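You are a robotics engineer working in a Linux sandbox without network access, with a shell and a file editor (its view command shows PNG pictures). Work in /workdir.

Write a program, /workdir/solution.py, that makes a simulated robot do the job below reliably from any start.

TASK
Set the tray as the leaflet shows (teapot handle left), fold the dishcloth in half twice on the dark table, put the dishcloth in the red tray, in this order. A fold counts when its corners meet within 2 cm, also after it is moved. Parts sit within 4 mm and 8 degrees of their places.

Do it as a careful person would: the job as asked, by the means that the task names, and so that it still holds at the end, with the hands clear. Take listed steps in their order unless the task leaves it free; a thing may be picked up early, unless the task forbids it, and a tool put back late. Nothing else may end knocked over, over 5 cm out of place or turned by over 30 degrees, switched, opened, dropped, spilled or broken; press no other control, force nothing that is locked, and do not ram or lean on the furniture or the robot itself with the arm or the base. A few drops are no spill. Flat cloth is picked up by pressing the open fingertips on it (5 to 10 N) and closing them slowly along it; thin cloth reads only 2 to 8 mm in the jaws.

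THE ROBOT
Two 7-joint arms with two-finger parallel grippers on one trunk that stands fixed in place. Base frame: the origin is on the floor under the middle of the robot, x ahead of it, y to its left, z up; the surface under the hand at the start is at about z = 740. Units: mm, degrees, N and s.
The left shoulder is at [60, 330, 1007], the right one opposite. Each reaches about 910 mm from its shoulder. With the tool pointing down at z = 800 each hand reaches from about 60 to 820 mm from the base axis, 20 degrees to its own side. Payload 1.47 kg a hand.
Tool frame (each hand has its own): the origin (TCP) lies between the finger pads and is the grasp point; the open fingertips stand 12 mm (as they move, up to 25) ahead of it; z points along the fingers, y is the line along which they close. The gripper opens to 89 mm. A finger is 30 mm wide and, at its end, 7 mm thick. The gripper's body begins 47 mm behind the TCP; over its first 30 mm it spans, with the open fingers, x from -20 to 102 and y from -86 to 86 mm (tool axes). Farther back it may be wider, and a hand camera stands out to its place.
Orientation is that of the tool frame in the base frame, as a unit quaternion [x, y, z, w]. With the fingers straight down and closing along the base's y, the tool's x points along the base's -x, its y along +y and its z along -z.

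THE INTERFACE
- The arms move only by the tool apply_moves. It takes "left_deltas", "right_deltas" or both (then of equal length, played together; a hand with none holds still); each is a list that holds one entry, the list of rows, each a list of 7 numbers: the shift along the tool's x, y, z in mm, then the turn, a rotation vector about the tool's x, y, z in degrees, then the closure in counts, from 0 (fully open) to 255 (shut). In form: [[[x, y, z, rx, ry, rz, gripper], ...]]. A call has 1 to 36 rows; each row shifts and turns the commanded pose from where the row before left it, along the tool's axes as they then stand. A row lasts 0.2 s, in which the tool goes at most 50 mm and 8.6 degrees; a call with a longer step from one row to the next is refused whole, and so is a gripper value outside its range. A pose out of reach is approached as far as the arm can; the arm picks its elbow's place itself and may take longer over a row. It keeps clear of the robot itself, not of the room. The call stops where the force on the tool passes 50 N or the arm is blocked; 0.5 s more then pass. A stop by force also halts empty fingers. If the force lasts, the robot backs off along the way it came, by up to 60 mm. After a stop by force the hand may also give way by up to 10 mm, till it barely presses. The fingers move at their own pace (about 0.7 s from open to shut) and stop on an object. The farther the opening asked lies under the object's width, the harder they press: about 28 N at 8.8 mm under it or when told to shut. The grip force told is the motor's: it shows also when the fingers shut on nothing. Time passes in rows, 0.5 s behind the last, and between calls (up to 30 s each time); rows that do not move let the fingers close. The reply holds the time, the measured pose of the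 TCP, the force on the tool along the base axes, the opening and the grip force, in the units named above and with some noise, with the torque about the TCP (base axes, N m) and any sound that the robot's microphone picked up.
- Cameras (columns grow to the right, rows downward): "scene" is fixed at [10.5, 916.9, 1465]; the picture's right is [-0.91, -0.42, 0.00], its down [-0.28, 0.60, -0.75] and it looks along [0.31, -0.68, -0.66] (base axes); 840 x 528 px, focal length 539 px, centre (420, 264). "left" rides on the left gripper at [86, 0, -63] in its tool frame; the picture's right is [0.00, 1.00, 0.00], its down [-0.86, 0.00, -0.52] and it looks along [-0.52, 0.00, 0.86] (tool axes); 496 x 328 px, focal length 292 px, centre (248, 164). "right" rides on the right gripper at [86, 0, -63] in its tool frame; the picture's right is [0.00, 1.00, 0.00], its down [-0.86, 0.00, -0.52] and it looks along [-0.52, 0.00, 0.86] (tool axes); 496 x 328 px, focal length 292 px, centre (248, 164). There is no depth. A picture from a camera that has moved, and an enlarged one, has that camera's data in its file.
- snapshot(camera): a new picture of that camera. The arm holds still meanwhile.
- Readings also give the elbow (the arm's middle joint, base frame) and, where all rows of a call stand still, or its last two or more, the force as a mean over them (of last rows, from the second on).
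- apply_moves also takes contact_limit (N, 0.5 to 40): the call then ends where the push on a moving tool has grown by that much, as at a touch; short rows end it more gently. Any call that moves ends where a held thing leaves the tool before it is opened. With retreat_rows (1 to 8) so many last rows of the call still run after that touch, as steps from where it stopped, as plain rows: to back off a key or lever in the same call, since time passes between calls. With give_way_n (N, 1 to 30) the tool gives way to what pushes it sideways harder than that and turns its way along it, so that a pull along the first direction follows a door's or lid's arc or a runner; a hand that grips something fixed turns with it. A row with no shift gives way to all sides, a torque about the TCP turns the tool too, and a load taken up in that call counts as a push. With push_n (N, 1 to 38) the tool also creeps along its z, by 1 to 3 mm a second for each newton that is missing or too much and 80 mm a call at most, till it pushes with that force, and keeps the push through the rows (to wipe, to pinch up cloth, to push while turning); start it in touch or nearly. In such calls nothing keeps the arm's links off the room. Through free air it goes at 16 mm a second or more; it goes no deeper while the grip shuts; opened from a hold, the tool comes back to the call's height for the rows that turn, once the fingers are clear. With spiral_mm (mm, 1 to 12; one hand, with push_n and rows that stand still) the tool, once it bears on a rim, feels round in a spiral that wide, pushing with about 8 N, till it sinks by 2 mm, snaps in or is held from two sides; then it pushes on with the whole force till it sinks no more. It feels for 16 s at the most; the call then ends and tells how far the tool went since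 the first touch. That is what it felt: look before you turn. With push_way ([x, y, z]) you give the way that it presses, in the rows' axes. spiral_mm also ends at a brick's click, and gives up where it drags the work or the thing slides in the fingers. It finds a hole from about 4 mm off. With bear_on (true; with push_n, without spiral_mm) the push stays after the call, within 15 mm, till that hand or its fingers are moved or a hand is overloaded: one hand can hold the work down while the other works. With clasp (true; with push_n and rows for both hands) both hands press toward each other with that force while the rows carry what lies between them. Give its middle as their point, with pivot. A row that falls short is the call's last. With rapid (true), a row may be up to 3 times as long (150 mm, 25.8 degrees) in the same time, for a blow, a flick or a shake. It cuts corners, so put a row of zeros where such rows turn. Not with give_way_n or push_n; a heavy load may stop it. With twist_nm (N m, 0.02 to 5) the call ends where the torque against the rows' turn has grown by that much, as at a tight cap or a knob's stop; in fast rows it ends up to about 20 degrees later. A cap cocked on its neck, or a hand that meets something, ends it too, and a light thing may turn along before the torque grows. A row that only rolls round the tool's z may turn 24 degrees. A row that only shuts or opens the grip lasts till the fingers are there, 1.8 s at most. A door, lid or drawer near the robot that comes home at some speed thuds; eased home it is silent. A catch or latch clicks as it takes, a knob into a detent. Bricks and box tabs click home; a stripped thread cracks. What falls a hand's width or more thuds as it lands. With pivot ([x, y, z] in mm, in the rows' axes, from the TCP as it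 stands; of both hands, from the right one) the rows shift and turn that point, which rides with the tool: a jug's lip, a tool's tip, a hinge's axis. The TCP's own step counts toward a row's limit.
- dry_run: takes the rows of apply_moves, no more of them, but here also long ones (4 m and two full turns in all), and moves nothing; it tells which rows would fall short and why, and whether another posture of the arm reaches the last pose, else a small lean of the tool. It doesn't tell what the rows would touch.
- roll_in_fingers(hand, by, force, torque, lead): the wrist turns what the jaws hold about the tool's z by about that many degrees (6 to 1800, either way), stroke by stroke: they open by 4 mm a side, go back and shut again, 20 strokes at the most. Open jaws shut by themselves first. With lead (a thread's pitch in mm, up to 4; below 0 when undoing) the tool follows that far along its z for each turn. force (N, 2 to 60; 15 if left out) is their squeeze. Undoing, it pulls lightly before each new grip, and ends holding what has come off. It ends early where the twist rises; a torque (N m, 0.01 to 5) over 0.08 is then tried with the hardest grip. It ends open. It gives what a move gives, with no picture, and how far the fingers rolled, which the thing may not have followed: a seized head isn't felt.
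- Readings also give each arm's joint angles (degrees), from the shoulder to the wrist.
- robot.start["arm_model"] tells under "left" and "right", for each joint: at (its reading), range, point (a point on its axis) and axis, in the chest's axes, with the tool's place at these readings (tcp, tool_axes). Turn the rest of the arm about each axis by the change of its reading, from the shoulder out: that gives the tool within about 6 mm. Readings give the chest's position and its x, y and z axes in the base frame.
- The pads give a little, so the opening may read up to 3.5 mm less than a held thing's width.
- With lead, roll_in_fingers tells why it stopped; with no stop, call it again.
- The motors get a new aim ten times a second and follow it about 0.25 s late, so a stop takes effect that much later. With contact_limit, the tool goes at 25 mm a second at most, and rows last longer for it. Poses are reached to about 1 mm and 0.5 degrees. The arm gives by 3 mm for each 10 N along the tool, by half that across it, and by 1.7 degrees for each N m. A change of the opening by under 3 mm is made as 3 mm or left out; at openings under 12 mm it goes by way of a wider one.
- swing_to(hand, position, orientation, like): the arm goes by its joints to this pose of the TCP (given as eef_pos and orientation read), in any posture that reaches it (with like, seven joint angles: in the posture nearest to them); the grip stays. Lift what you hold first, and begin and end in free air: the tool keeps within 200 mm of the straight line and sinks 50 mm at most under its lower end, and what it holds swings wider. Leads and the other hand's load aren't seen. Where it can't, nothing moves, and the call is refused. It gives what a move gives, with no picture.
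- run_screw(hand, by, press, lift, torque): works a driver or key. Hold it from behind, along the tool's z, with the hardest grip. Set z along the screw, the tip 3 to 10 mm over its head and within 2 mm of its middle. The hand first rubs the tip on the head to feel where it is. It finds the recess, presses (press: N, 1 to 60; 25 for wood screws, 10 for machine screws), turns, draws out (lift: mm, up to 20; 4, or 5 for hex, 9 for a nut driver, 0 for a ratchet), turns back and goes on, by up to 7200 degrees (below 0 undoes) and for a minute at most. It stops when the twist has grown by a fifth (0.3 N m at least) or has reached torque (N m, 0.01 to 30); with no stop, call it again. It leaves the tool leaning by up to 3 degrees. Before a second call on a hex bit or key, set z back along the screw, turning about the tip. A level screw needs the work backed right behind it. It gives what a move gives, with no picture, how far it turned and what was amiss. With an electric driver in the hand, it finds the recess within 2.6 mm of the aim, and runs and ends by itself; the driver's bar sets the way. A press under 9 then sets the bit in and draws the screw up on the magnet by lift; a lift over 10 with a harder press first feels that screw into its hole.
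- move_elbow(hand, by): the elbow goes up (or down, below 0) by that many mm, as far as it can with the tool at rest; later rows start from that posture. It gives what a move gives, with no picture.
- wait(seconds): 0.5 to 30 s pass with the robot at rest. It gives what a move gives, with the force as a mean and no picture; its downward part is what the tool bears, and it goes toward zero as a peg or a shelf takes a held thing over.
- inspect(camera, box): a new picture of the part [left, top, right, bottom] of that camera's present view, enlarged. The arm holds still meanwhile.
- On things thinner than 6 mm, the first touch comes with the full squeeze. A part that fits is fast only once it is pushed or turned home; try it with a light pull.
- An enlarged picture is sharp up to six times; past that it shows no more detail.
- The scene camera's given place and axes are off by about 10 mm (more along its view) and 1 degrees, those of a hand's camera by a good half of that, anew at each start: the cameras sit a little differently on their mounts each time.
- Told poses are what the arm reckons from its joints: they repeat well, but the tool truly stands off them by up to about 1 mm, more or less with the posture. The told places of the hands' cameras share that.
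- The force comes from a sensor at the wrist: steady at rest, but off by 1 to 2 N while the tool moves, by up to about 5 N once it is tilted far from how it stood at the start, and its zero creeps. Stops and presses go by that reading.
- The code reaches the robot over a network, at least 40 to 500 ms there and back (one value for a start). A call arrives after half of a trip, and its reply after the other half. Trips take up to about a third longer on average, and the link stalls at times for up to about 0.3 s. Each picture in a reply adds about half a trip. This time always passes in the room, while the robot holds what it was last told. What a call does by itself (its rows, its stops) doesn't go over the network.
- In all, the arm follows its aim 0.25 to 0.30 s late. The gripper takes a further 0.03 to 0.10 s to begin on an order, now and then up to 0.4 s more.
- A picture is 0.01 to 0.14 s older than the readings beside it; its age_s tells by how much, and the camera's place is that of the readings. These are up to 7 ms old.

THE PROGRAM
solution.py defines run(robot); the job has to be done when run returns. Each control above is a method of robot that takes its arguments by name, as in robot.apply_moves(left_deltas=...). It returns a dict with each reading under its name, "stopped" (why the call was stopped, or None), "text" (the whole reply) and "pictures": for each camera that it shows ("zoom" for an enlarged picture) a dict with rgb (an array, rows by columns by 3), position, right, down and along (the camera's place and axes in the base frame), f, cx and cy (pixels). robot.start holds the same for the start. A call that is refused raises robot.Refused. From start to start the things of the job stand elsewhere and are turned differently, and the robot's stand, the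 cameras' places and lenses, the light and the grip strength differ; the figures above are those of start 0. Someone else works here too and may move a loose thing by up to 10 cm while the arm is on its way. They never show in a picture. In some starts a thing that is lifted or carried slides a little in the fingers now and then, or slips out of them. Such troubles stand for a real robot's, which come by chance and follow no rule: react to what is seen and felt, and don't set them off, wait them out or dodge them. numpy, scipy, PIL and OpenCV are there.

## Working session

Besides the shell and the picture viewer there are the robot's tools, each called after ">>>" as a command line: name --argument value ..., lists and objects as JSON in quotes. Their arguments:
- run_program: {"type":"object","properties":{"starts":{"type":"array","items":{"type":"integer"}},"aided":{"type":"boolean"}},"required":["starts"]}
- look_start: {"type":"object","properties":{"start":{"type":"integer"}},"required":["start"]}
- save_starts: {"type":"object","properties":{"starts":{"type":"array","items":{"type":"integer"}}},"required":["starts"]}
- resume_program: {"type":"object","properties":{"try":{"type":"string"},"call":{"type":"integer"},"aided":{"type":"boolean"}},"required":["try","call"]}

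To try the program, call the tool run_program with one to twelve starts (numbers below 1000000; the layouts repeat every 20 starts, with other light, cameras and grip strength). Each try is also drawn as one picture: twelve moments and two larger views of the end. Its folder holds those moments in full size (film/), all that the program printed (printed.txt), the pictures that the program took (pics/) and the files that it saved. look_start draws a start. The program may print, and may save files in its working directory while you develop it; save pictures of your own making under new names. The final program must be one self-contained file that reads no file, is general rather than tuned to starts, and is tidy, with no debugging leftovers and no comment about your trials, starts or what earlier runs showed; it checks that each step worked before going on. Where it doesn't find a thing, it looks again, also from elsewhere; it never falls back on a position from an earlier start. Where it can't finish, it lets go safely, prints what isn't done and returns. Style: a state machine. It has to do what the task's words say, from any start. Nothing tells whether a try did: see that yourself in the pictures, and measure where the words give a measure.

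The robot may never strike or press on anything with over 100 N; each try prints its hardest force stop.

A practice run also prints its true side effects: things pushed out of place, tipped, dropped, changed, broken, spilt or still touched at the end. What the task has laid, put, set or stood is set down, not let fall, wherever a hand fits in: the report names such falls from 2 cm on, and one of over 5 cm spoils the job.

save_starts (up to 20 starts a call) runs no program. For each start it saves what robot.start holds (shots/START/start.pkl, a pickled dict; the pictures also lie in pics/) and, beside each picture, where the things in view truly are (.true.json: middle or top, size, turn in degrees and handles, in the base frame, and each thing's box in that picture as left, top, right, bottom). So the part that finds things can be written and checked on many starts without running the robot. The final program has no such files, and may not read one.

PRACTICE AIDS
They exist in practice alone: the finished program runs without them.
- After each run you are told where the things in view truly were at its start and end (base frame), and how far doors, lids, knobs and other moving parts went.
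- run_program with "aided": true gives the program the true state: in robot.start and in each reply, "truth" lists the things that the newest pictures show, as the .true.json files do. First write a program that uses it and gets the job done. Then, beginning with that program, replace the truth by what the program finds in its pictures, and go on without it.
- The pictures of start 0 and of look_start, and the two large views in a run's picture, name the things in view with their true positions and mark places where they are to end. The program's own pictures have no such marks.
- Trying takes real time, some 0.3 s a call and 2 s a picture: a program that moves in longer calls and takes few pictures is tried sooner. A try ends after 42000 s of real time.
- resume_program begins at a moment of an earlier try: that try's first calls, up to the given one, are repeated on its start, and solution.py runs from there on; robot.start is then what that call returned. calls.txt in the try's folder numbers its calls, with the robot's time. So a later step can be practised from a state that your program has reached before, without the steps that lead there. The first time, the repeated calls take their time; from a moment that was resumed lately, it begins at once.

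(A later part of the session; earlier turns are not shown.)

```bash
cd /workdir; cat src/f_fold.py src/g_run.py
```

```text
# ---------------------------------------------------------------- folding the cloth

class ClothFolding:
    """The states in which both hands fold the dishcloth and lay it in the red tray. Each returns the next.

    The first fold hangs the cloth from its middle line and draws it out double, its open edge toward the robot.
    The second turns the right half over the left, so that all four corners lie at the near left.
    """

    HEM = 46.5              # how much of the edge is gathered for the second fold
    LANDING = 56.0          # how far beyond the fingers that edge comes to lie
    CREASE_AIMS = (-3, 8)   # where the raised crease's near and far ends show, from the middle, when they are right
    OFF_MIDDLE = 35.0       # the stack is taken this much nearer to its loose end, which would sag
    LEFT_REACH = (335, -312)    # the farthest spot at which the left hand can take an edge

    def __init__(self, rig, table, then):
        self.rig, self.left, self.right, self.table, self.then = rig, rig.left, rig.right, table, then
        self.sheet = self.flat = self.hands = None
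        self.folds, self.pulls, self.in_tray = 0, 0, False

    def look_at(self, target, distance, yaw):
        return look_at(self.right, at(target, TABLE), distance, yaw, self.table.hulls())

    def measure(self, near, distance, height, yaws=(180, 120, 240)):
        """Looks at the cloth, from elsewhere if need be, till a view shows all of it."""
        for farther, yaw in enumerate(yaws):
            view = self.look_at(near, distance + 50 * farther, yaw)
            sheet = view and find_sheet(view, near, TABLE + height)
            if sheet and sheet.whole:
                self.sheet = sheet
                return sheet
            near = sheet.centre if sheet else near
        raise Trouble('the dishcloth was not seen whole')

    def travel(self, arm, goal, width):
        travel(arm, goal, self.table.hulls(), width=width)

    def withdraw_left(self):
        pose = self.left.pose
        self.left.move(pose.raised_to(max(pose.p[2], TABLE + 120)).shifted([-15, 50, 0]),
                       Pose(np.array([max(pose.p[0], 360), max(pose.p[1] + 200, 180), TABLE + 220]), pose.yaw))

    def check_leaflet(self):
        """Sees where the leaflet stands by now, since both hands are to work beside it."""
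        with suppress(Trouble):
            self.table.locate_leaflet(self.left)
        self.left.go_to_rest()
        return self.find_cloth

    def find_cloth(self):
        tray = self.table.tray.centre
        for spot in ((450, tray[1] - 350), (450, tray[1] - 550), (620, tray[1] - 350), (400, tray[1] - 200)):
            view = self.look_at(spot, 500, 120)
            self.sheet = view and find_sheet(view, spot)
            if self.sheet:
                return self.find_red_tray if self.right.calibrated else self.fit_camera
        raise Trouble('the dishcloth was not found')

    def fit_camera(self):
        """Looks at the pattern from three sides, which shows how the camera sits on the hand."""
        near = self.sheet.centre
        views = [self.look_at(near + X * ahead, distance, yaw)
                 for ahead, distance, yaw in ((0, 440, 270), (20, 480, 180), (60, 440, 90))]
        sightings = [(view, find_sheet(view, near)) for view in views if view]
        sightings = [(view, sheet) for view, sheet in sightings if sheet]
        if len(sightings) > 1:
            calibrate_on_cloth(self.right, *zip(*sightings))
        if not self.right.calibrated:
            raise Trouble("the dishcloth's pattern was not seen well")
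        return self.find_red_tray

    def locate_red_tray(self):
        known, cloth = self.table.red_tray, self.sheet.centre
        for spot in (known.centre if known else cloth - Y * 270, cloth - Y * 330, cloth + [150, -270, 0]):
            view = self.look_at(spot, 430, 180)
            red = view and find_red_tray(view, spot)
            if red:
                self.table.red_tray = red
                return red
        raise Trouble('the red tray was not found')

    def find_red_tray(self):
        self.locate_red_tray()
        return self.assess

    def assess(self):
        """Tells from the cloth's size how far the folding has got."""
        sheet = self.measure(self.sheet.centre + X * 60, 440, 1.5, (90, 180, 270))
        if sheet.size.min() > 230 and (not self.flat or sheet.measures(self.flat.size, 35, 15)):
            if clearance(sheet.edge, self.table.leaflet.hull()) < 0 and self.pulls < 3:
                return self.free_cloth
            self.flat, self.folds = self.flat or sheet, 0
            return self.take_middle
        if not self.flat:
            raise Trouble('the dishcloth does not lie open')
        if self.table.red_tray.holds(sheet.centre[None]):
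            return self.check_in_tray
        return self.check_double if sheet.size[1] > 0.75 * self.flat.size[1] else self.check_stack

    def free_cloth(self):
        """Slides the cloth out from under the leaflet's foot, which the right hand keeps from coming along."""
        sheet, leaflet = self.sheet, self.table.leaflet
        away = -way(leaflet.turn)
        stop = Hold(leaflet.foot_near(sheet.centre) + away * 10, leaflet.turn + 180, 22)
        drag = Hands(self.rig, {self.left: Hold(sheet.ends(stop.p, away)[1] - away * 30, leaflet.turn)})
        self.pulls += 1
        self.travel(self.right, stop.pose(70, 0, away * 20), 0)
        self.right.must(stop.pose(4, 0, away * 20), stop.pose(4), pace=5, contact_limit=6)
        self.travel(self.left, drag.holds[self.left].pose(60, 70), 70)
        drag.must(lambda arm, hold: [hold.pose(4, 70)], pace=8, hold=1)
        drag.press(10, 5)
        drag.move(lambda arm, hold: [arm.pose.shifted(away * 30)], pace=4, hold=1, push_n=10, bear_on=True)
        drag.rise(60)
        self.withdraw_left()
        self.right.move(stop.pose(70, 0, away * 30), pace=15)
        return self.assess

    def take_middle(self):
        """Pinches both ends of the middle line."""
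        sheet = self.sheet
        right, left = (sheet.middle(end + sheet.y * inward, sheet.x) - sheet.x * 2
                       for end, inward in zip(sheet.ends(sheet.centre, sheet.y), (22, -22)))
        yaw = heading(left - right)
        self.hands = Hands(self.rig, {self.right: Hold(right, yaw), self.left: Hold(left, yaw)})
        for arm, hold in self.hands.holds.items():
            self.travel(arm, hold.pose(100, 46), 46)
        self.confirm_unmoved()
        self.hands.pinch(46)
        if not self.hands.have_cloth():
            raise Trouble('the fingers did not get hold of the dishcloth')
        return self.lay_double

    def confirm_unmoved(self):
        """Sees, from over the cloth, that its squares still are where they were measured."""
        squares = blue_squares(Plan(self.right.look(), self.sheet.centre, 220))
        gaps = np.linalg.norm(squares[:, None] - self.sheet.squares, axis=2)
        if not len(squares) or np.percentile(gaps.min(1), 70) > 8:
            raise Trouble('the dishcloth is not where it was')

    def lay_double(self):
        """Lifts the cloth till both halves hang, and draws them out on the table beside the red tray."""
        hands, red, length = self.hands, self.table.red_tray, self.sheet.size[0] / 2 - 27
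        half = apart(*(hold.p for hold in hands.holds.values())) / 2
        x = min(red.centre[0] - 85, self.LEFT_REACH[0]) + 140
        y = max(red.hull()[:, 1].max() + 44, self.LEFT_REACH[1]) + self.sheet.size[1] / 2
        hands.holds = {self.right: Hold(at((x, y - half), TABLE), 90), self.left: Hold(at((x, y + half), TABLE), 90)}
        run = X * (1.15 * length + 25)
        hands.must(lambda arm, hold: [arm.pose.raised_to(hold.pose(length + 15).p[2]), hold.pose(length + 15, 0, -run)],
                   pace=25, hold=4)
        hands.must(lambda arm, hold: [hold.pose(length - 15, 0, X * 40 - run), hold.pose(10)], pace=18, hold=1)
        hands.move(lambda arm, hold: [Step(width=25), Step(rows=2), arm.pose.shifted([25, 0, 12]),
                                      arm.pose.shifted([30, 0, 80])], pace=15)
        self.withdraw_left()
        self.sheet.centre = at((x - 70, y), TABLE)
        return self.check_double

    def check_double(self):
        """Halves that are out of line make the outline longer or wider than half the cloth."""
        sheet = self.measure(self.sheet.centre, 340, 3)
        self.folds = int(sheet.measures(self.flat.size / [2, 1], (8, 30), (15, 22)))
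        if not self.folds:
            raise Trouble("the first fold's corners do not meet")
        return self.take_edge

    def take_edge(self):
        """Grips the right edge, the right hand by the crease and the left by the loose corners."""
        sheet, hem = self.sheet, self.HEM
        near, far = sheet.ends(sheet.centre - sheet.y * 105, sheet.x)
        holds = {self.right: Hold(sheet.ends(far - sheet.x * 25, sheet.y)[0] + sheet.y * hem, sheet.turn + 180, -14),
                 self.left: Hold(sheet.ends(near + sheet.x * 28, sheet.y)[0] + sheet.y * hem, sheet.turn)}
        self.hands = grip = EdgeGrip(self.rig, holds, -sheet.y, hem + 7, 2)
        self.travel(self.right, grip.over(self.right, 100), grip.opening)
        self.travel(self.left, grip.over(self.left, 110).shifted(Y * 150), grip.opening)
        self.left.move(grip.over(self.left, 100))
        self.confirm_unmoved()
        grip.take()
        if grip.have_cloth() and self.left.width > 3.3:
            grip.must(lambda arm, hold: [hold.pose(25, 0, sheet.y * 15), hold.pose(48, 0, sheet.y * 45)], pace=12, hold=2)
            if cloth_share(self.left.look(), holds[self.left].p - sheet.y * 12, holds[self.left].p + sheet.y * 85) < 0.1:
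                return self.turn_over
            grip.move(lambda arm, hold: [hold.pose(25, 0, sheet.y * 15)], pace=12)
        grip.give_back()
        raise Trouble('the fingers did not get both plies of the dishcloth')

    def turn_over(self):
        """Carries the edge over the left half, which slides a little meanwhile.

        Each hand then creeps on till it sees that its end of the crease has rolled to the middle of the cloth.
        """
        sheet, hands, x, y = self.sheet, self.hands, self.sheet.x, self.sheet.y
        half = apart(*sheet.ends(sheet.centre, y)) / 2
        hands.holds = {arm: hold._replace(p=sheet.ends(hold.p, y)[1] - y * (self.LANDING + 22))
                       for arm, hold in hands.holds.items()}
        corners = {self.left: sheet.corner(-1, 1), self.right: sheet.corner(1, 1)}
        hands.must(lambda arm, hold: [hold.pose(48)], pace=12, hold=2)
        for _ in range(8):
            steps = []
            for arm, outward, aim in ((self.left, -x, self.CREASE_AIMS[0]), (self.right, x, self.CREASE_AIMS[1])):
                view = arm.look()
                slide = corner_slide(view, corners[arm], outward, y)
                if slide is not None:
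                    corners[arm] = corners[arm] + slide
                    hands.shift(x * (slide @ x) * (arm is self.left))
                short = (corners[arm] - hands.holds[arm].p) @ y - self.LANDING
                past = corner_slide(view, at(corners[arm] - y * half, TABLE + 8), outward, -y)
                wanted = short - 5 if past is None else 1.4 * (aim - past @ y)
                steps.append(np.clip(np.clip(wanted, short - 28, short + 8), -3, 12))
                hands.holds[arm] = hands.holds[arm].moved(y * steps[-1])
            hands.must(lambda arm, hold: [hold.pose(48)], pace=8, hold=2)
            if max(steps) < 2:
                break
        hands.shift(y * 10)
        hands.must(lambda arm, hold: [hold.pose(15)], pace=8, hold=1)
        return self.smooth

    def smooth(self):
        """Opens the jaws forward, brushes the gathered edge over with the trailing fingers and strokes it flat."""
        hands, x, y = self.hands, self.sheet.x, self.sheet.y
        corner = Hold(hands.holds[self.left].p + y * 20 + x * 10, self.sheet.turn + 90)
        hands.move(lambda arm, hold: [Step(hold.pose(15, w, y * (w - 4) / 2), w) for w in (14, 24, 35, 46)],
                   pace=12, hold=2)
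        hands.move(lambda arm, hold: [hold.pose(11, 46, y * 21), hold.pose(11, 46, y * 36),
                                      Step(hold.pose(13, 24, y * 50), 24, 5)], pace=6, hold=1)
        hands.shift(-y * 30)
        hands.stroke_flat(y)
        self.right.move(self.right.pose.shifted([40, -220, 120]))
        self.left.move(Step(corner.pose(50, 44), 44))
        Hands(self.rig, {self.left: corner}).knead()
        self.withdraw_left()
        self.sheet.centre = self.sheet.centre + y * self.sheet.size[1] / 4
        return self.check_stack

    def top_corner(self):
        """The corner of the stack's top ply, known by its pattern."""
        flat, sheet = self.flat, self.sheet
        margin = flat.corner(1, -1) - flat.last_square(1, -1)
        return sheet.last_square(-1, 1) - turned(margin, sheet.turn - flat.turn)

    def stagger(self):
        """The way from the top ply's corner to that of the whole stack."""
        return self.sheet.corner(-1, 1) - self.top_corner()

    def is_neat(self):
        return self.sheet.measures(self.flat.size / 2, 25, 26) and np.linalg.norm(self.stagger()) < 20

    def check_stack(self):
        self.measure(self.sheet.centre, 330, 9)
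        self.folds = 1 + self.is_neat()
        return self.take_stack

    def take_stack(self):
        """Takes the second crease by its faces. The jaws shut evenly on its loop, so that no ply is dragged."""
        sheet, arm = self.sheet, self.right
        self.locate_red_tray()
        crease = sheet.ends(sheet.centre - sheet.x * self.OFF_MIDDLE, sheet.y)[0]

        def step(depth, width, height):
            return Step(leaning(at(crease + sheet.y * depth, TABLE + height), width, sheet.turn + 180, 42), width)

        self.travel(arm, step(-14, 34, 80).pose, 34)
        self.confirm_unmoved()
        arm.must(step(-14, 34, 6), pace=15, hold=2)
        arm.move(step(-14, 34, -6), pace=1, contact_limit=3)
        level = arm.pose.p[2] - step(-14, 34, 0).pose.p[2] + 0.8
        arm.move(step(-14, 34, level), step(5, 15, level), step(20, 0, level), pace=3, hold=3)
        if arm.width < 2:
            raise Trouble('the fingers did not get hold of the folded dishcloth')
        return self.lay_in_tray

    def lay_in_tray(self):
        """Draws the stack over the tray's rim and sets its crease down by the far side."""
        red, arm = self.table.red_tray, self.right

        def pose(behind, height, lean, width=0):
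            return leaning(red.centre + turned([-self.OFF_MIDDLE, behind, height], red.turn), width, red.turn + 180, lean)

        arm.must(pose(190, 58, 42), pose(95, 62, 42), pose(20, 56, 42), pose(-45, 42, 30), pace=12, hold=1)
        arm.move(pose(-60, 22, 15), pose(-60, 12, 15), pace=5, contact_limit=8)
        arm.move(Step(arm.pose.shifted(pose(0, 0, 15, 25).p - pose(0, 0, 15).p), 25, 3),
                 pose(-73, 40, 15, 25), pose(-80, 80, 10, 25), pace=6, hold=1)
        self.sheet.centre = red.centre
        return self.knead

    def knead(self):
        """Ruffles the corners across the bend that the grip has left in them, which lays them flat."""
        sheet, red, arm = self.measure(self.sheet.centre, 330, 14), self.locate_red_tray(), self.right
        spot = turned(sheet.corner(-1, 1) + sheet.x * 38 - sheet.y * 28 - red.centre, -red.turn)
        hold = Hold(red.centre + turned(np.clip(spot, -64, 64), red.turn), sheet.turn + 90)
        self.travel(arm, hold.pose(50, 44), 44)
        Hands(self.rig, {arm: hold}).knead()
        return self.check_in_tray

    def check_in_tray(self):
        sheet = self.measure(self.sheet.centre, 330, 14)
        self.in_tray = self.locate_red_tray().holds(sheet.edge)
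        self.folds = min(self.folds, 1 + self.is_neat())
        return self.then

    def left_undone(self):
        steps = (("the first fold's corners do not meet", self.folds > 0),
                 ("the second fold's corners do not meet", self.folds > 1),
                 ('the dishcloth is not in the red tray', self.in_tray))
        return [lack for lack, done in steps if not done]

    def let_go(self):
        """Lowers cloth that is still held, opens the fingers and lifts both hands clear."""
        holding = [arm for arm in (self.left, self.right) if arm.asked < 1 < arm.width]
        if holding:
            self.rig.move({arm: [arm.pose.raised_to(TABLE + 40)] for arm in holding}, pace=5, contact_limit=8)
            self.rig.move({arm: [Step(width=40)] for arm in holding}, hold=3)
        self.rig.move({arm: [arm.pose.raised_to(max(arm.pose.p[2], TABLE + 140))] for arm in (self.left, self.right)}, pace=20)
        if self.left.pose.p[1] < 170:
            self.withdraw_left()

    def recover(self):
        self.let_go()
        self.right.go_to_rest()
        return self.check_leaflet


# ---------------------------------------------------------------- the job

PATIENCE = 6    # how many troubles in a row are met before the job is given up


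def run(robot):
    """Runs the states one after the other. After a trouble the hands let go, look again and go on from there."""
    rig, table = Rig(robot), Table()
    cloth = ClothFolding(rig, table, then=None)
    tea = TraySetting(rig, table, then=cloth.check_leaflet)
    state, troubles = tea.find_tray, Counter()
    rig.rest()
    while state:
        job = state.__self__
        try:
            state = state()
        except (Trouble, robot.Refused, ValueError, IndexError) as trouble:
            print(f'{state.__name__}: {trouble}')
            stage = job, len(job.left_undone())
            troubles[stage] += 1
            if troubles[stage] > PATIENCE:
                with suppress(Trouble, robot.Refused):
                    job.let_go()
                break
            state = getattr(trouble, 'remedy', None) or job.recover
    rig.rest()
    undone = tea.left_undone() + cloth.left_undone()
    print('Not done: ' + '; '.join(undone) + '.' if undone else 'Done.')
```

```bash
cd /workdir; cat src/a_core.py src/d_cloth.py
```

```text
"""Sets the tea tray, folds the dishcloth twice and lays it in the red tray.

Lengths are in mm and angles in degrees, in the robot's base frame.
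"""
from collections import Counter
from contextlib import suppress
from dataclasses import dataclass, replace
from typing import NamedTuple

import cv2
import numpy as np
from scipy.ndimage import gaussian_filter1d, maximum_filter1d
from scipy.optimize import least_squares
from scipy.sparse.csgraph import connected_components
from scipy.spatial.distance import cdist
from scipy.spatial.transform import Rotation

TABLE = 740.0
X, Y, Z = np.eye(3)


class Trouble(Exception):
    """A step did not go as it should. The remedy, if there is one at hand, is the state to go on with."""

    def __init__(self, what, remedy=None):
        super().__init__(what)
        self.remedy = remedy


# ---------------------------------------------------------------- geometry

def way(angle):
    """The level unit vector at this angle from the base's x axis."""
    a = np.radians(angle)
    return np.stack([np.cos(a), np.sin(a), 0 * a], -1)


def heading(v):
    return float(np.degrees(np.arctan2(v[1], v[0])))


def wrap(angle):
    return (angle + 180) % 360 - 180


def at(p, z):
    return np.array([p[0], p[1], z], float)


def apart(p, q):
    """The level distance between two points."""
    return float(np.hypot(p[0] - q[0], p[1] - q[1]))


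def turned(points, angle):
    return Rotation.from_euler('z', angle, degrees=True).apply(points)


@dataclass(frozen=True)
class Pose:
    """A pose of the tool. With all angles zero it points down, its camera toward the robot."""
    p: np.ndarray
    yaw: float
    pitch: float = 0.0
    roll: float = 0.0

    DOWN = np.diag([-1.0, 1.0, -1.0])

    @classmethod
    def read(cls, position, quaternion):
        turn = Rotation.from_matrix(Rotation.from_quat(quaternion).as_matrix() @ cls.DOWN)
        return cls(np.array(position, float), *turn.as_euler('ZYX', degrees=True))

    @property
    def axes(self):
        return Rotation.from_euler('ZYX', [self.yaw, self.pitch, self.roll], degrees=True).as_matrix() @ self.DOWN

    def shifted(self, by):
        return replace(self, p=self.p + by)

    def raised_to(self, z):
        return replace(self, p=at(self.p, z))

    def rolled(self, by):
        return replace(self, roll=self.roll + by)

    def to_base(self, points):
        return np.asarray(points) @ self.axes.T + self.p


# ---------------------------------------------------------------- the hand

CAMERA_PLACE = np.array([86.0, 0.0, -63.0])
CAMERA_AIM = np.array([-0.385, 0.0, 0.923])     # toward the middle of what the fingers leave in sight
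OPEN = 89.0


def fingertip(width):
    """How far the fingertips stand ahead of the TCP at this opening."""
    return float(np.interp(width, [0, 8, 19, 37, 54, 72, 89], [24.8, 25.5, 25.7, 24.8, 22.7, 18.7, 12.7]))


def tips_at(point, width, yaw, pitch=0.0, roll=0.0):
    """The pose that brings the middle of the fingertips to this point."""
    pose = Pose(np.asarray(point, float), yaw, pitch, roll)
    return pose.shifted(-pose.axes[:, 2] * fingertip(width))


def camera_at(target, distance, yaw, pitch, roll=0.0):
    """The pose from which the hand camera looks at the target."""
    pose = Pose(np.asarray(target, float), yaw, pitch, roll)
    return pose.shifted(-pose.axes @ (CAMERA_PLACE + CAMERA_AIM * distance))


def finger_points(width):
    """Points on the outside of the finger on the tool's +y side."""
    return np.array([(x, width / 2 + y, fingertip(width) - back)
                     for back, thick in ((0, 8), (18, 17), (38, 30), (55, 40))
                     for x in (-15, 0, 15) for y in (0, thick)], float)


def hand_points(width):
    """Points on the outside of fingers, gripper body, camera and wrist, in the tool frame."""
    finger = finger_points(width)
    body = [(x, y, z) for z in (-47, -90) for x in np.linspace(-30, 102, 5) for y in np.linspace(-86, 86, 7)
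            if abs(y) < 60 or x < 40]
    wrist = [65 * way(a) + z * Z for a in range(0, 360, 45) for z in (-130, -190, -250)]
    return np.vstack([finger, finger * [1, -1, 1], body, wrist])


class Step(NamedTuple):
    """One leg of a move: the pose and the opening to reach (None keeps them), in so many rows at least."""
    pose: Pose = None
    width: float = None
    rows: int = 1


class Arm:
    """One arm: its readings, its reach and the correction of its camera's mount."""

    def __init__(self, rig, name, shoulder, rest, rest_joints):
        self.rig, self.name = rig, name
        self.shoulder, self.rest, self.rest_joints = np.array(shoulder, float), rest, rest_joints
        self.asked = OPEN
        self.mount, self.calibrated = np.zeros(6), False

    def reading(self, key):
        return self.rig.reply[f'{self.name}_{key}']

    @property
    def pose(self):
        return Pose.read(self.reading('eef_pos'), self.reading('orientation'))

    @property
    def width(self):
        return self.reading('gripper_width')

    def polar(self, pose):
        """Bearing and distance of the wrist from the shoulder, and the hand's turn against the bearing."""
        wrist = pose.p - 247 * pose.axes[:, 2] - self.shoulder
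        return heading(wrist), float(np.hypot(*wrist[:2])), (pose.yaw - heading(wrist)) % 360

    def reaches(self, pose):
        _, radius, turn = self.polar(pose)
        rise = pose.p[2] - 247 * pose.axes[2, 2] - self.shoulder[2]
        return radius > 170 and 232 < np.hypot(radius, rise) < 685 and 30 <= turn <= 330

    def between(self, start, end, share):
        """The pose part way along a straight move; the wrist never turns through its stop."""
        (a, _, turn_a), (b, _, turn_b) = self.polar(start), self.polar(end)
        return Pose(start.p + (end.p - start.p) * share, start.yaw + (b + turn_b - a - turn_a) * share,
                    start.pitch + (end.pitch - start.pitch) * share, start.roll + (end.roll - start.roll) * share)

    def route(self, start, end, legs=6):
        """Poses from start to end that keep the wrist away from the shoulder's axis."""
        poses = [self.between(start, end, k / legs) for k in range(1, legs)]
        least = min(245, self.polar(start)[1], self.polar(end)[1])
        return [q.shifted(way(self.polar(q)[0]) * max(0, least - self.polar(q)[1])) for q in poses] + [end]

    def move(self, *steps, **options):
        return self.rig.move({self: steps}, **options)

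    def must(self, *steps, **options):
        self.rig.must({self: steps}, **options)

    def settle(self, pose):
        """Takes out what is left of the error at the end of a move."""
        for _ in range(2):
            if np.linalg.norm(self.pose.p - pose.p) > 0.5:
                self.move(pose, hold=1)

    def vantage(self, target, distance, yaw):
        """The pose in reach from which the camera looks most squarely down on the target."""
        leans = sorted(((p, r) for p in range(-24, 25, 8) for r in range(-32, 33, 8)), key=lambda v: np.hypot(*v))
        for turn in (0, 30, -30, 60, -60):
            for pitch, roll in leans:
                pose = camera_at(target, distance, yaw + turn, 23 + pitch, roll)
                if self.reaches(pose):
                    return pose
        return None

    def go_to_rest(self):
        """Swings the empty hand, from free air, into the rest posture."""
        robot = self.rig.robot
        try:
            self.rig.reply = robot.swing_to(hand=self.name, position=self.rest.p.tolist(), like=self.rest_joints,
                                            orientation=Rotation.from_matrix(self.rest.axes).as_quat().tolist())
        except robot.Refused:
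            self.move(*self.route(self.pose, self.rest))

    def look(self):
        reply = self.rig.robot.snapshot(camera=self.name)
        return View(reply['pictures'][self.name], self)


class Rig:
    """Both arms, and the moves that they make."""

    def __init__(self, robot):
        self.robot, self.reply = robot, robot.start
        self.left = Arm(self, 'left', (60, 330, 1007), Pose(np.array([420.0, 420, 1020]), 180),
                        [-14, -21, 0, 129, 0, 72, -14])
        self.right = Arm(self, 'right', (60, -330, 1007), Pose(np.array([400.0, -520, 1020]), 150),
                         [-29, -17, 0, 126, 0, 71, 1])

    def rest(self):
        for arm in (self.right, self.left):
            arm.go_to_rest()

    def move(self, paths, pace=45.0, hold=0, **options):
        """Runs the arms' steps side by side, pace mm a row. Returns why the move stopped, if it did."""
        paths = {arm: [s if isinstance(s, Step) else Step(s) for s in steps] for arm, steps in paths.items()}
        poses = {arm: arm.pose for arm in paths}
        rows = {arm: [] for arm in paths}
        for steps in zip(*paths.values()):
            count = max(self._rows_needed(arm, poses[arm], step, pace) for arm, step in zip(paths, steps))
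            for arm, step in zip(paths, steps):
                rows[arm] += self._rows(arm, poses[arm], step, count)
                poses[arm] = step.pose or poses[arm]
                arm.asked = arm.asked if step.width is None else step.width
        for arm in paths:
            rows[arm] += self._rows(arm, poses[arm], Step(), hold)
        for first in range(0, len(rows[arm]), 36):
            self.reply = self.robot.apply_moves(
                **{f'{arm.name}_deltas': [rows[arm][first:first + 36]] for arm in paths}, **options)
            if self.reply['stopped']:
                return self.reply['stopped']
        if 'push_n' not in options and any(np.linalg.norm(arm.pose.p - poses[arm].p) > 12 for arm in paths):
            return 'the move fell short'
        return None

    def must(self, paths, **options):
        """A move that has to run to its end."""
        stop = self.move(paths, **options)
        if stop:
            raise Trouble(f'a move did not get through ({stop})')

    @staticmethod
    def _rows_needed(arm, start, step, pace):
        end = arm.between(start, step.pose or start, 1)
        turn = np.hypot(end.yaw - start.yaw, abs(end.pitch - start.pitch) + abs(end.roll - start.roll))
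        return int(max(step.rows, np.ceil(np.linalg.norm(end.p - start.p) / pace), np.ceil(turn / 8)))

    @staticmethod
    def _rows(arm, start, step, count):
        rows, last = [], start
        for k in range(1, count + 1):
            pose = arm.between(start, step.pose or start, k / count)
            width = arm.asked if step.width is None else arm.asked + (step.width - arm.asked) * k / count
            turn = Rotation.from_matrix(last.axes.T @ pose.axes).as_rotvec(degrees=True)
            closure = float(np.clip((OPEN - width) * 255 / OPEN, 0, 255))
            rows.append([*((pose.p - last.p) @ last.axes).tolist(), *turn.tolist(), closure])
            last = pose
        return rows


# ---------------------------------------------------------------- pictures

class View:
    """A picture of a hand camera, with the means to measure in it."""

    def __init__(self, picture, arm):
        self.arm, self.pose, self.width = arm, arm.pose, arm.width
        self.rgb = np.asarray(picture['rgb'], np.float32)
        self.told_place = np.array(picture['position'], float)
        self.told_axes = np.array([picture['right'], picture['down'], picture['along']], float)
        self.f, self.centre = picture['f'], np.array([picture['cx'] - 0.5, picture['cy'] - 0.5])
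        self.clear = np.ones(self.rgb.shape[:2], np.uint8)
        for side in (1, -1):
            finger = self.project(self.pose.to_base(finger_points(self.width) * [1, side, 1]))
            cv2.fillConvexPoly(self.clear, cv2.convexHull(finger.astype(np.int32)), 0)
        self.clear = cv2.erode(self.clear, np.ones((9, 9), np.uint8))

    def camera(self, mount=None):
        mount = self.arm.mount if mount is None else mount
        return (self.told_place + mount[:3] @ self.told_axes,
                Rotation.from_rotvec(mount[3:], degrees=True).as_matrix().T @ self.told_axes)

    def project(self, points):
        place, axes = self.camera()
        q = (np.asarray(points) - place) @ axes.T
        return q[..., :2] / np.maximum(q[..., 2:], 1) * self.f + self.centre

    def onto(self, pixels, z, mount=None):
        """Where the rays of these pixels meet the level z."""
        place, axes = self.camera(mount)
        rays = (np.asarray(pixels) - self.centre) / self.f @ axes[:2] + axes[2]
        return place + rays * ((z - place[2]) / rays[..., 2])[..., None]

    def colours(self, points):
        """The colours seen at a grid of points, and which of the points are in sight."""
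        pixels = self.project(points).astype(np.float32)
        return (cv2.remap(self.rgb, pixels, None, cv2.INTER_LINEAR, borderMode=cv2.BORDER_REPLICATE),
                cv2.remap(self.clear, pixels, None, cv2.INTER_NEAREST) > 0)


class Plan:
    """A view redrawn from above, true to scale at the level of its centre. Rows run along x, columns along y."""

    def __init__(self, view, centre, half, scale=1.0):
        self.origin, self.scale = np.asarray(centre, float) - [half, half, 0], scale
        count = int(2 * half / scale) + 1
        self.rgb, self.seen = view.colours(self.place(np.indices((count, count)).transpose(1, 2, 0)))

    def place(self, cells):
        return self.origin + np.asarray(cells) @ np.eye(2, 3) * self.scale

    def cell(self, points):
        return np.rint((np.asarray(points) - self.origin)[..., :2] / self.scale).astype(int)

    def blur(self, image, size):
        return cv2.GaussianBlur(np.asarray(image, np.float32), (0, 0), size / self.scale)

    def disc(self, radius):
        size = 2 * int(radius / self.scale) + 1
        return cv2.getStructuringElement(cv2.MORPH_ELLIPSE, (size, size))

    def peaks(self, image, least, spacing):
        """The cells where the image has a peak higher than least."""
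        return np.argwhere((image >= cv2.dilate(image, self.disc(spacing))) & (image > least))


def calibrate(arm, sightings):
    """Fits the camera's mount so that all views agree.

    A sighting is a view with the ids, pixels and height of some marks.
    """
    ids = np.concatenate([s[1] for s in sightings])
    count = np.maximum(np.bincount(ids), 1)

    def misfit(mount):
        spots = np.vstack([view.onto(pixels, z, mount) for view, _, pixels, z in sightings])
        return np.concatenate([spots[:, k] - (np.bincount(ids, spots[:, k]) / count)[ids] for k in (0, 1)]
                              + [mount[:3] * 0.03, mount[3:] * 0.35])

    fit = least_squares(misfit, arm.mount, loss='soft_l1', f_scale=0.4)
    if np.median(abs(fit.fun)) < 0.4 and abs(fit.x[:3]).max() < 40 and abs(fit.x[3:]).max() < 4:
        arm.mount, arm.calibrated = fit.x, True


# ---------------------------------------------------------------- seeing the cloth

def blueness(plan):
    rgb = plan.blur(plan.rgb, 0.8) + 8
    return np.log(rgb[..., 2] / rgb[..., 0])


def blue_squares(plan):
    """The dark squares of the check pattern: the largest group of blue spots at the pattern's pitch."""
    blue = blueness(plan)
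    spots = plan.blur(blue, 2.5) - plan.blur(blue, 7)
    inside = cv2.erode(plan.seen.astype(np.uint8), plan.disc(8), borderValue=0) > 0
    cells = plan.peaks(np.where(inside & (plan.blur(blue, 2.5) > 0.2), spots, 0), 0.12, 9)
    if len(cells) < 6:
        return np.zeros((0, 3))
    gaps = np.linalg.norm(cells[:, None] - cells, axis=2) * plan.scale
    linked = (abs(gaps - 30) < 6).astype(int)
    linked *= ((linked @ linked * (abs(gaps - 42) < 7)) >= 2).any(1)
    groups = connected_components(linked * linked.T, directed=False)[1]
    cells = cells[groups == np.bincount(groups).argmax()]
    i, j = cells.T
    steps = [(spots[i + a, j + b] - spots[i - a, j - b])
             / (4 * spots[i, j] - 2 * spots[i + a, j + b] - 2 * spots[i - a, j - b]) for a, b in ((1, 0), (0, 1))]
    return plan.place(cells + np.clip(np.transpose(steps), -0.5, 0.5))


class Sheet:
    """The cloth's outline, with the rectangle round it: x and y are that rectangle's axes."""

    def __init__(self, edge, squares, whole):
        self.edge, self.squares, self.whole = edge, squares, whole
        centre, _, angle = cv2.minAreaRect(edge[:, :2].astype(np.float32))
        self.centre, self.turn = at(centre, edge[0, 2]), (angle + 45) % 90 - 45
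        self.x, self.y = way(self.turn), way(self.turn + 90)
        self.size = np.array([np.ptp(edge @ self.x), np.ptp(edge @ self.y)])

    def ends(self, point, axis):
        """Where the line through the point along the axis leaves the cloth, behind and ahead."""
        along, aside = (self.edge - point) @ axis, (self.edge - point) @ np.cross(Z, axis)
        along = along[abs(aside) < abs(aside).min() + 10]
        middle = (along.min() + along.max()) / 2
        return point + axis * np.median(along[along <= middle]), point + axis * np.median(along[along >= middle])

    def middle(self, point, axis):
        return np.mean(self.ends(point, axis), axis=0)

    def corner(self, sx, sy):
        """The outline's corner on the side of these signs of x and y."""
        return self.edge[(self.edge @ (sx * self.x + sy * self.y)).argmax()]

    def last_square(self, sx, sy):
        """Where the top ply's last row of squares meets its last column, on the side of these signs."""
        axes = np.array([sx * self.x, sy * self.y])
        spots = (self.squares - self.centre) @ axes.T
        last = spots[spots.sum(1).argmax()]
        return self.centre + spots[np.linalg.norm(spots - last, axis=1) < 50].max(0) @ axes

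    def trimmed_edge(self):
        """The outline without what merely touches the cloth: each side ends where a good part of it ends."""
        pattern = Sheet(self.squares, self.squares, True)
        axes = np.array([pattern.x, pattern.y])
        reaches = [[(self.ends(square, axis) - pattern.centre) @ axis for axis in axes] for square in self.squares]
        behind, ahead = np.percentile(np.abs(reaches), 25, axis=0).T + 3
        return pattern.centre + np.clip((self.edge - pattern.centre) @ axes.T, -behind, ahead) @ axes

    def measures(self, size, under, over):
        return bool(np.all((self.size > size - under) & (self.size < size + over)))


def find_sheet(view, near, z=TABLE + 1.5):
    """The cloth as this view shows it, or None."""
    plan = Plan(view, at(near, z), 330)
    squares = blue_squares(plan)
    if len(squares) < 6:
        return None
    checked = np.zeros(plan.seen.shape, np.uint8)
    cv2.fillConvexPoly(checked, cv2.convexHull(plan.cell(squares)[:, ::-1].astype(np.int32)), 1)
    blue, light = blueness(plan), plan.rgb.mean(2)
    white, bright = np.percentile(blue[checked > 0], 15), np.median(light[checked > 0])
    around = cv2.dilate(checked, plan.disc(70)) & plan.seen
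    ground = np.median(blue[(around > 0) & (blue < white - 0.15)])
    mask = around & (blue > white - min((white - ground) / 2, 0.35)) & (light > 0.3 * bright)
    mask = cv2.morphologyEx(mask, cv2.MORPH_OPEN, plan.disc(3))
    labels = cv2.connectedComponents(mask, connectivity=4)[1]
    mask = (labels == np.bincount(labels[(checked & mask) > 0]).argmax()).astype(np.uint8)
    contour = max(cv2.findContours(mask, cv2.RETR_EXTERNAL, cv2.CHAIN_APPROX_NONE)[0], key=len)[:, 0, ::-1]
    hidden = cv2.dilate(1 - around, plan.disc(3))

    def sheet_with(edge):
        return Sheet(edge, squares, hidden[tuple(np.clip(plan.cell(edge), 0, len(hidden) - 1).T)].mean() < 0.02)

    sheet = sheet_with(plan.place(contour))
    return sheet if sheet.whole else sheet_with(sheet.trimmed_edge())


def calibrate_on_cloth(arm, views, sheets):
    """Fits the camera's mount to the pattern's squares, seen in several views of the whole cloth."""
    marks = sheets[0].squares - sheets[0].centre
    sightings = []
    for view, sheet in zip(views, sheets):
        gaps = np.linalg.norm((sheet.squares - sheet.centre)[:, None] - marks, axis=2)
        good = gaps.min(1) < 11
        sightings.append((view, gaps.argmin(1)[good], view.project(sheet.squares[good]), sheet.centre[2]))
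    calibrate(arm, sightings)


def corner_slide(view, near, x, y):
    """How far the cloth's corner that points along x + y has slid from near; None where it doesn't show."""
    plan = Plan(view, near, 60, 0.5)
    offsets = plan.place(np.indices(plan.seen.shape).transpose(1, 2, 0)) - near
    along_x, along_y = offsets @ x, offsets @ y
    tone = plan.blur(shade(plan.rgb, 2 * BLUE - 1.5 * RED), 0.6)
    cloth, table = plan.seen & (along_x < -15) & (along_y < -12), plan.seen & (abs(along_x - 25) < 10)
    if min(cloth.sum(), table.sum()) < 200 or np.median(tone[cloth]) < np.median(tone[table]) + 0.3:
        return None
    mask = plan.seen & (tone > (np.median(tone[cloth]) + np.median(tone[table])) / 2)
    labels = cv2.connectedComponents(cv2.morphologyEx(mask.astype(np.uint8), cv2.MORPH_OPEN, plan.disc(1)))[1]
    mask = labels == np.bincount(labels[cloth], labels[cloth] > 0).argmax()
    offset = offsets[mask][(along_x + along_y)[mask].argmax()]
    return offset if np.linalg.norm(offset) < 35 else None


def cloth_share(view, spot, sample):
    """How much of the table round the spot has the colour that the cloth has round the sample."""
    here, there = (Plan(view, p, 30) for p in (spot, sample))
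    white = np.percentile(blueness(there)[there.seen], 25)
    return float(np.mean(blueness(here)[here.seen] > white - 0.18))


class RedTray(NamedTuple):
    centre: np.ndarray
    turn: float

    HALF, HEIGHT = np.array([120.0, 100.0]), 30.0

    def hull(self):
        rim = turned(rectangle(self.HALF - 4)[0][::3], self.turn) + self.centre
        return np.array([(x, y, 5, TABLE + self.HEIGHT) for x, y, _ in rim])

    def holds(self, points):
        return bool(np.all(abs(turned(points - self.centre, -self.turn)[:, :2]) < self.HALF))


def find_red_tray(view, near):
    """The red tray as this view shows it, or None."""
    slopes = Slopes(Plan(view, at(near, TABLE + RedTray.HEIGHT), 400, 2.5), RED - GREEN)
    score, centre, turn = slopes.best(*rectangle(RedTray.HALF), range(-90, 90, 2))
    return RedTray(at(centre, TABLE), turn) if score > 0.5 else None


# ---------------------------------------------------------------- handling the cloth

class Hold(NamedTuple):
    """Where and how a hand holds the cloth; p is the spot under the fingertips."""
    p: np.ndarray
    yaw: float
    pitch: float = 0.0

    def moved(self, by):
        return self._replace(p=self.p + by)

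    def pose(self, height, width=0.0, shift=0.0, roll=0.0):
        """The pose with the lowest edge of the fingertips this high over the table."""
        point = at(self.p + shift, TABLE + height + 15 * abs(np.sin(np.radians(self.pitch))))
        return tips_at(point, width, self.yaw, self.pitch, roll)


def leaning(point, width, yaw, lean):
    """The pose of a hand that leans to one side, with its lower fingertip resting on the point."""
    width = max(width, 4)
    pose = tips_at(point, width, yaw, roll=-lean)
    return pose.shifted(Z * 7 * np.sin(np.radians(lean)) - pose.axes[:, 1] * width / 2)


class Hands:
    """One hand or both, each with its hold, moving as one."""

    def __init__(self, rig, holds):
        self.rig, self.holds = rig, holds

    def move(self, steps, **options):
        """Runs steps(arm, hold) on each arm."""
        return self.rig.move({arm: steps(arm, hold) for arm, hold in self.holds.items()}, **options)

    def must(self, steps, **options):
        self.rig.must({arm: steps(arm, hold) for arm, hold in self.holds.items()}, **options)

    def shift(self, by):
        self.holds = {arm: hold.moved(by) for arm, hold in self.holds.items()}

    def press(self, force, rows):
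        self.move(lambda arm, hold: [Step(rows=rows)], push_n=force, bear_on=True)

    def rise(self, by, pace=15):
        self.move(lambda arm, hold: [arm.pose.shifted(Z * by)], pace=pace, hold=1)

    def have_cloth(self, least=1.0):
        return all(least < arm.width < 16 for arm in self.holds)

    def rub(self, widths, force):
        """Takes the jaws through these openings while the fingertips keep pressing on the cloth."""
        def steps(arm, _):
            return [Step(arm.pose.shifted(Z * (fingertip(max(w, 14)) - fingertip(arm.asked))), w) for w in widths]

        self.move(steps, hold=2, push_n=force, bear_on=True)

    def pinch(self, opening):
        """Gathers a single ply into a ridge under each hand, shuts on it and lifts it a little."""
        self.must(lambda arm, hold: [Step(hold.pose(40, opening), opening)], hold=2)
        self.must(lambda arm, hold: [hold.pose(4, opening)], pace=8, hold=1)
        self.press(7, 3)
        self.rub([*np.linspace(opening, 14, int((opening - 14) / 6) + 2)[1:], 0], 7)
        self.move(lambda arm, hold: [hold.pose(35)], pace=15, hold=1)

    def stroke_flat(self, toward, lean=5.7, force=5):
        """Pins the cloth with one finger of each hand while the other opens over it, rising as it goes."""
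        def shut(hold, height):
            return Step(hold.pose(height, roll=lean * np.sign(way(hold.yaw + 90) @ toward)), 0)

        def opened(arm, width):
            ahead = arm.pose.axes[:, 2] * (fingertip(0) - fingertip(width))
            return Step(arm.pose.shifted(ahead + (toward + Z * np.radians(lean)) * width / 2), width)

        self.move(lambda arm, hold: [arm.pose.shifted(Z * 37), shut(hold, 50)], pace=25, hold=1)
        self.move(lambda arm, hold: [shut(hold, 10)], pace=10, hold=1)
        self.press(force, 5)
        self.move(lambda arm, hold: [opened(arm, width) for width in np.linspace(14, 70, 9)],
                  hold=2, push_n=force, bear_on=True)
        self.move(lambda arm, hold: [arm.pose.shifted(Z * 14), Step(width=84), Step(width=74), arm.pose.shifted(Z * 50)],
                  pace=12, hold=1)

    def knead(self):
        """Ruffles the cloth under the open jaws and draws it out again, which takes a curl out of it."""
        if not self.move(lambda arm, hold: [hold.pose(18, 44)], pace=5, contact_limit=6):
            self.press(4, 10)
            self.rub((36, 28, 20, 28, 36, 44), 4)
        self.rise(60)


class EdgeGrip(Hands):
    """A grip on all plies of an edge, of which a plain pinch takes only the top one.

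    One finger stays on the cloth at the hold. The other starts on the table beyond the edge, which lies toward out,
    and shoves the edge up into an arch between the jaws.
    """

    FORCE, OUTER_SHARE = 10.0, 0.3

    def __init__(self, rig, holds, out, opening, plies):
        super().__init__(rig, holds)
        self.out, self.opening, self.plies = out, opening, plies
        self.drop = dict.fromkeys(holds, 0.85 * plies)      # how far the outer fingertip stands below the inner

    def roll(self, arm, width):
        side = np.sign(way(self.holds[arm].yaw + 90) @ self.out)
        return float(-side * np.degrees(self.drop[arm] / (max(width, 20) + 7)))

    def over(self, arm, height):
        return self.holds[arm].pose(height, self.opening, self.out * self.opening / 2, self.roll(arm, self.opening))

    def outer_share(self, arm, unloaded):
        """The share of the hand's push that its outer finger bears."""
        force, torque = np.array([arm.reading('force'), arm.reading('ft_torque')]) - unloaded
        torque = torque * 1000 - np.cross(arm.pose.axes[:, 2] * fingertip(arm.width), force)
        return 0.5 + torque @ np.cross(self.out, Z) / max(force[2], 1) / (arm.width + 7)

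    def bear_down(self):
        """Presses the open fingers down, and rolls each hand till both its fingers bear."""
        self.must(lambda arm, hold: [Step(self.over(arm, 25), self.opening)], hold=2)
        self.must(lambda arm, hold: [self.over(arm, 2 * self.plies + 4)], pace=8, hold=3)
        unloaded = {arm: [arm.reading('force'), arm.reading('ft_torque')] for arm in self.holds}
        self.press(self.FORCE, 7)
        for _ in range(4):
            excess = {arm: self.outer_share(arm, unloaded[arm]) - self.OUTER_SHARE for arm in self.holds}
            uneven = [arm for arm in self.holds if abs(excess[arm]) >= 0.13]
            if not uneven:
                break
            before = {arm: self.roll(arm, self.opening) for arm in self.holds}
            for arm in uneven:
                self.drop[arm] -= np.clip(2 * excess[arm], -0.8, 0.8)
            self.move(lambda arm, hold: [arm.pose.rolled(self.roll(arm, self.opening) - before[arm])],
                      hold=5, push_n=self.FORCE, bear_on=True)

    def stroke(self, widths, force):
        """Takes the jaws through these openings while the inner fingers stay where they are."""
        def step(arm, width):
            first, last = max(arm.asked, 4), max(width, 4)
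            pose = arm.pose.rolled(self.roll(arm, last) - self.roll(arm, first))
            return Step(pose.shifted(arm.pose.axes[:, 2] * (fingertip(first) - fingertip(last))
                                     + self.out * (last - first) / 2), width)

        self.move(lambda arm, hold: [step(arm, width) for width in widths], hold=2, push_n=force, bear_on=True)

    def take(self):
        self.bear_down()
        last = 8 + 3 * self.plies
        self.stroke([*np.linspace(self.opening, last, int((self.opening - last) / 5) + 2)[1:], 0], self.FORCE)
        self.move(lambda arm, hold: [hold.pose(16 + 2 * self.plies)], pace=8, hold=2)

    def give_back(self):
        """Sets the edge down, lets the arch spring open and strokes it flat."""
        height = 2 * self.plies + 4
        self.move(lambda arm, hold: [hold.pose(height)] + [Step(hold.pose(height, w, self.out * (w - 4) / 2), w)
                                                           for w in np.linspace(20, self.opening, 4)], pace=8, hold=3)
        self.shift(-self.out * 30)
        self.stroke_flat(self.out, lean=4)
```

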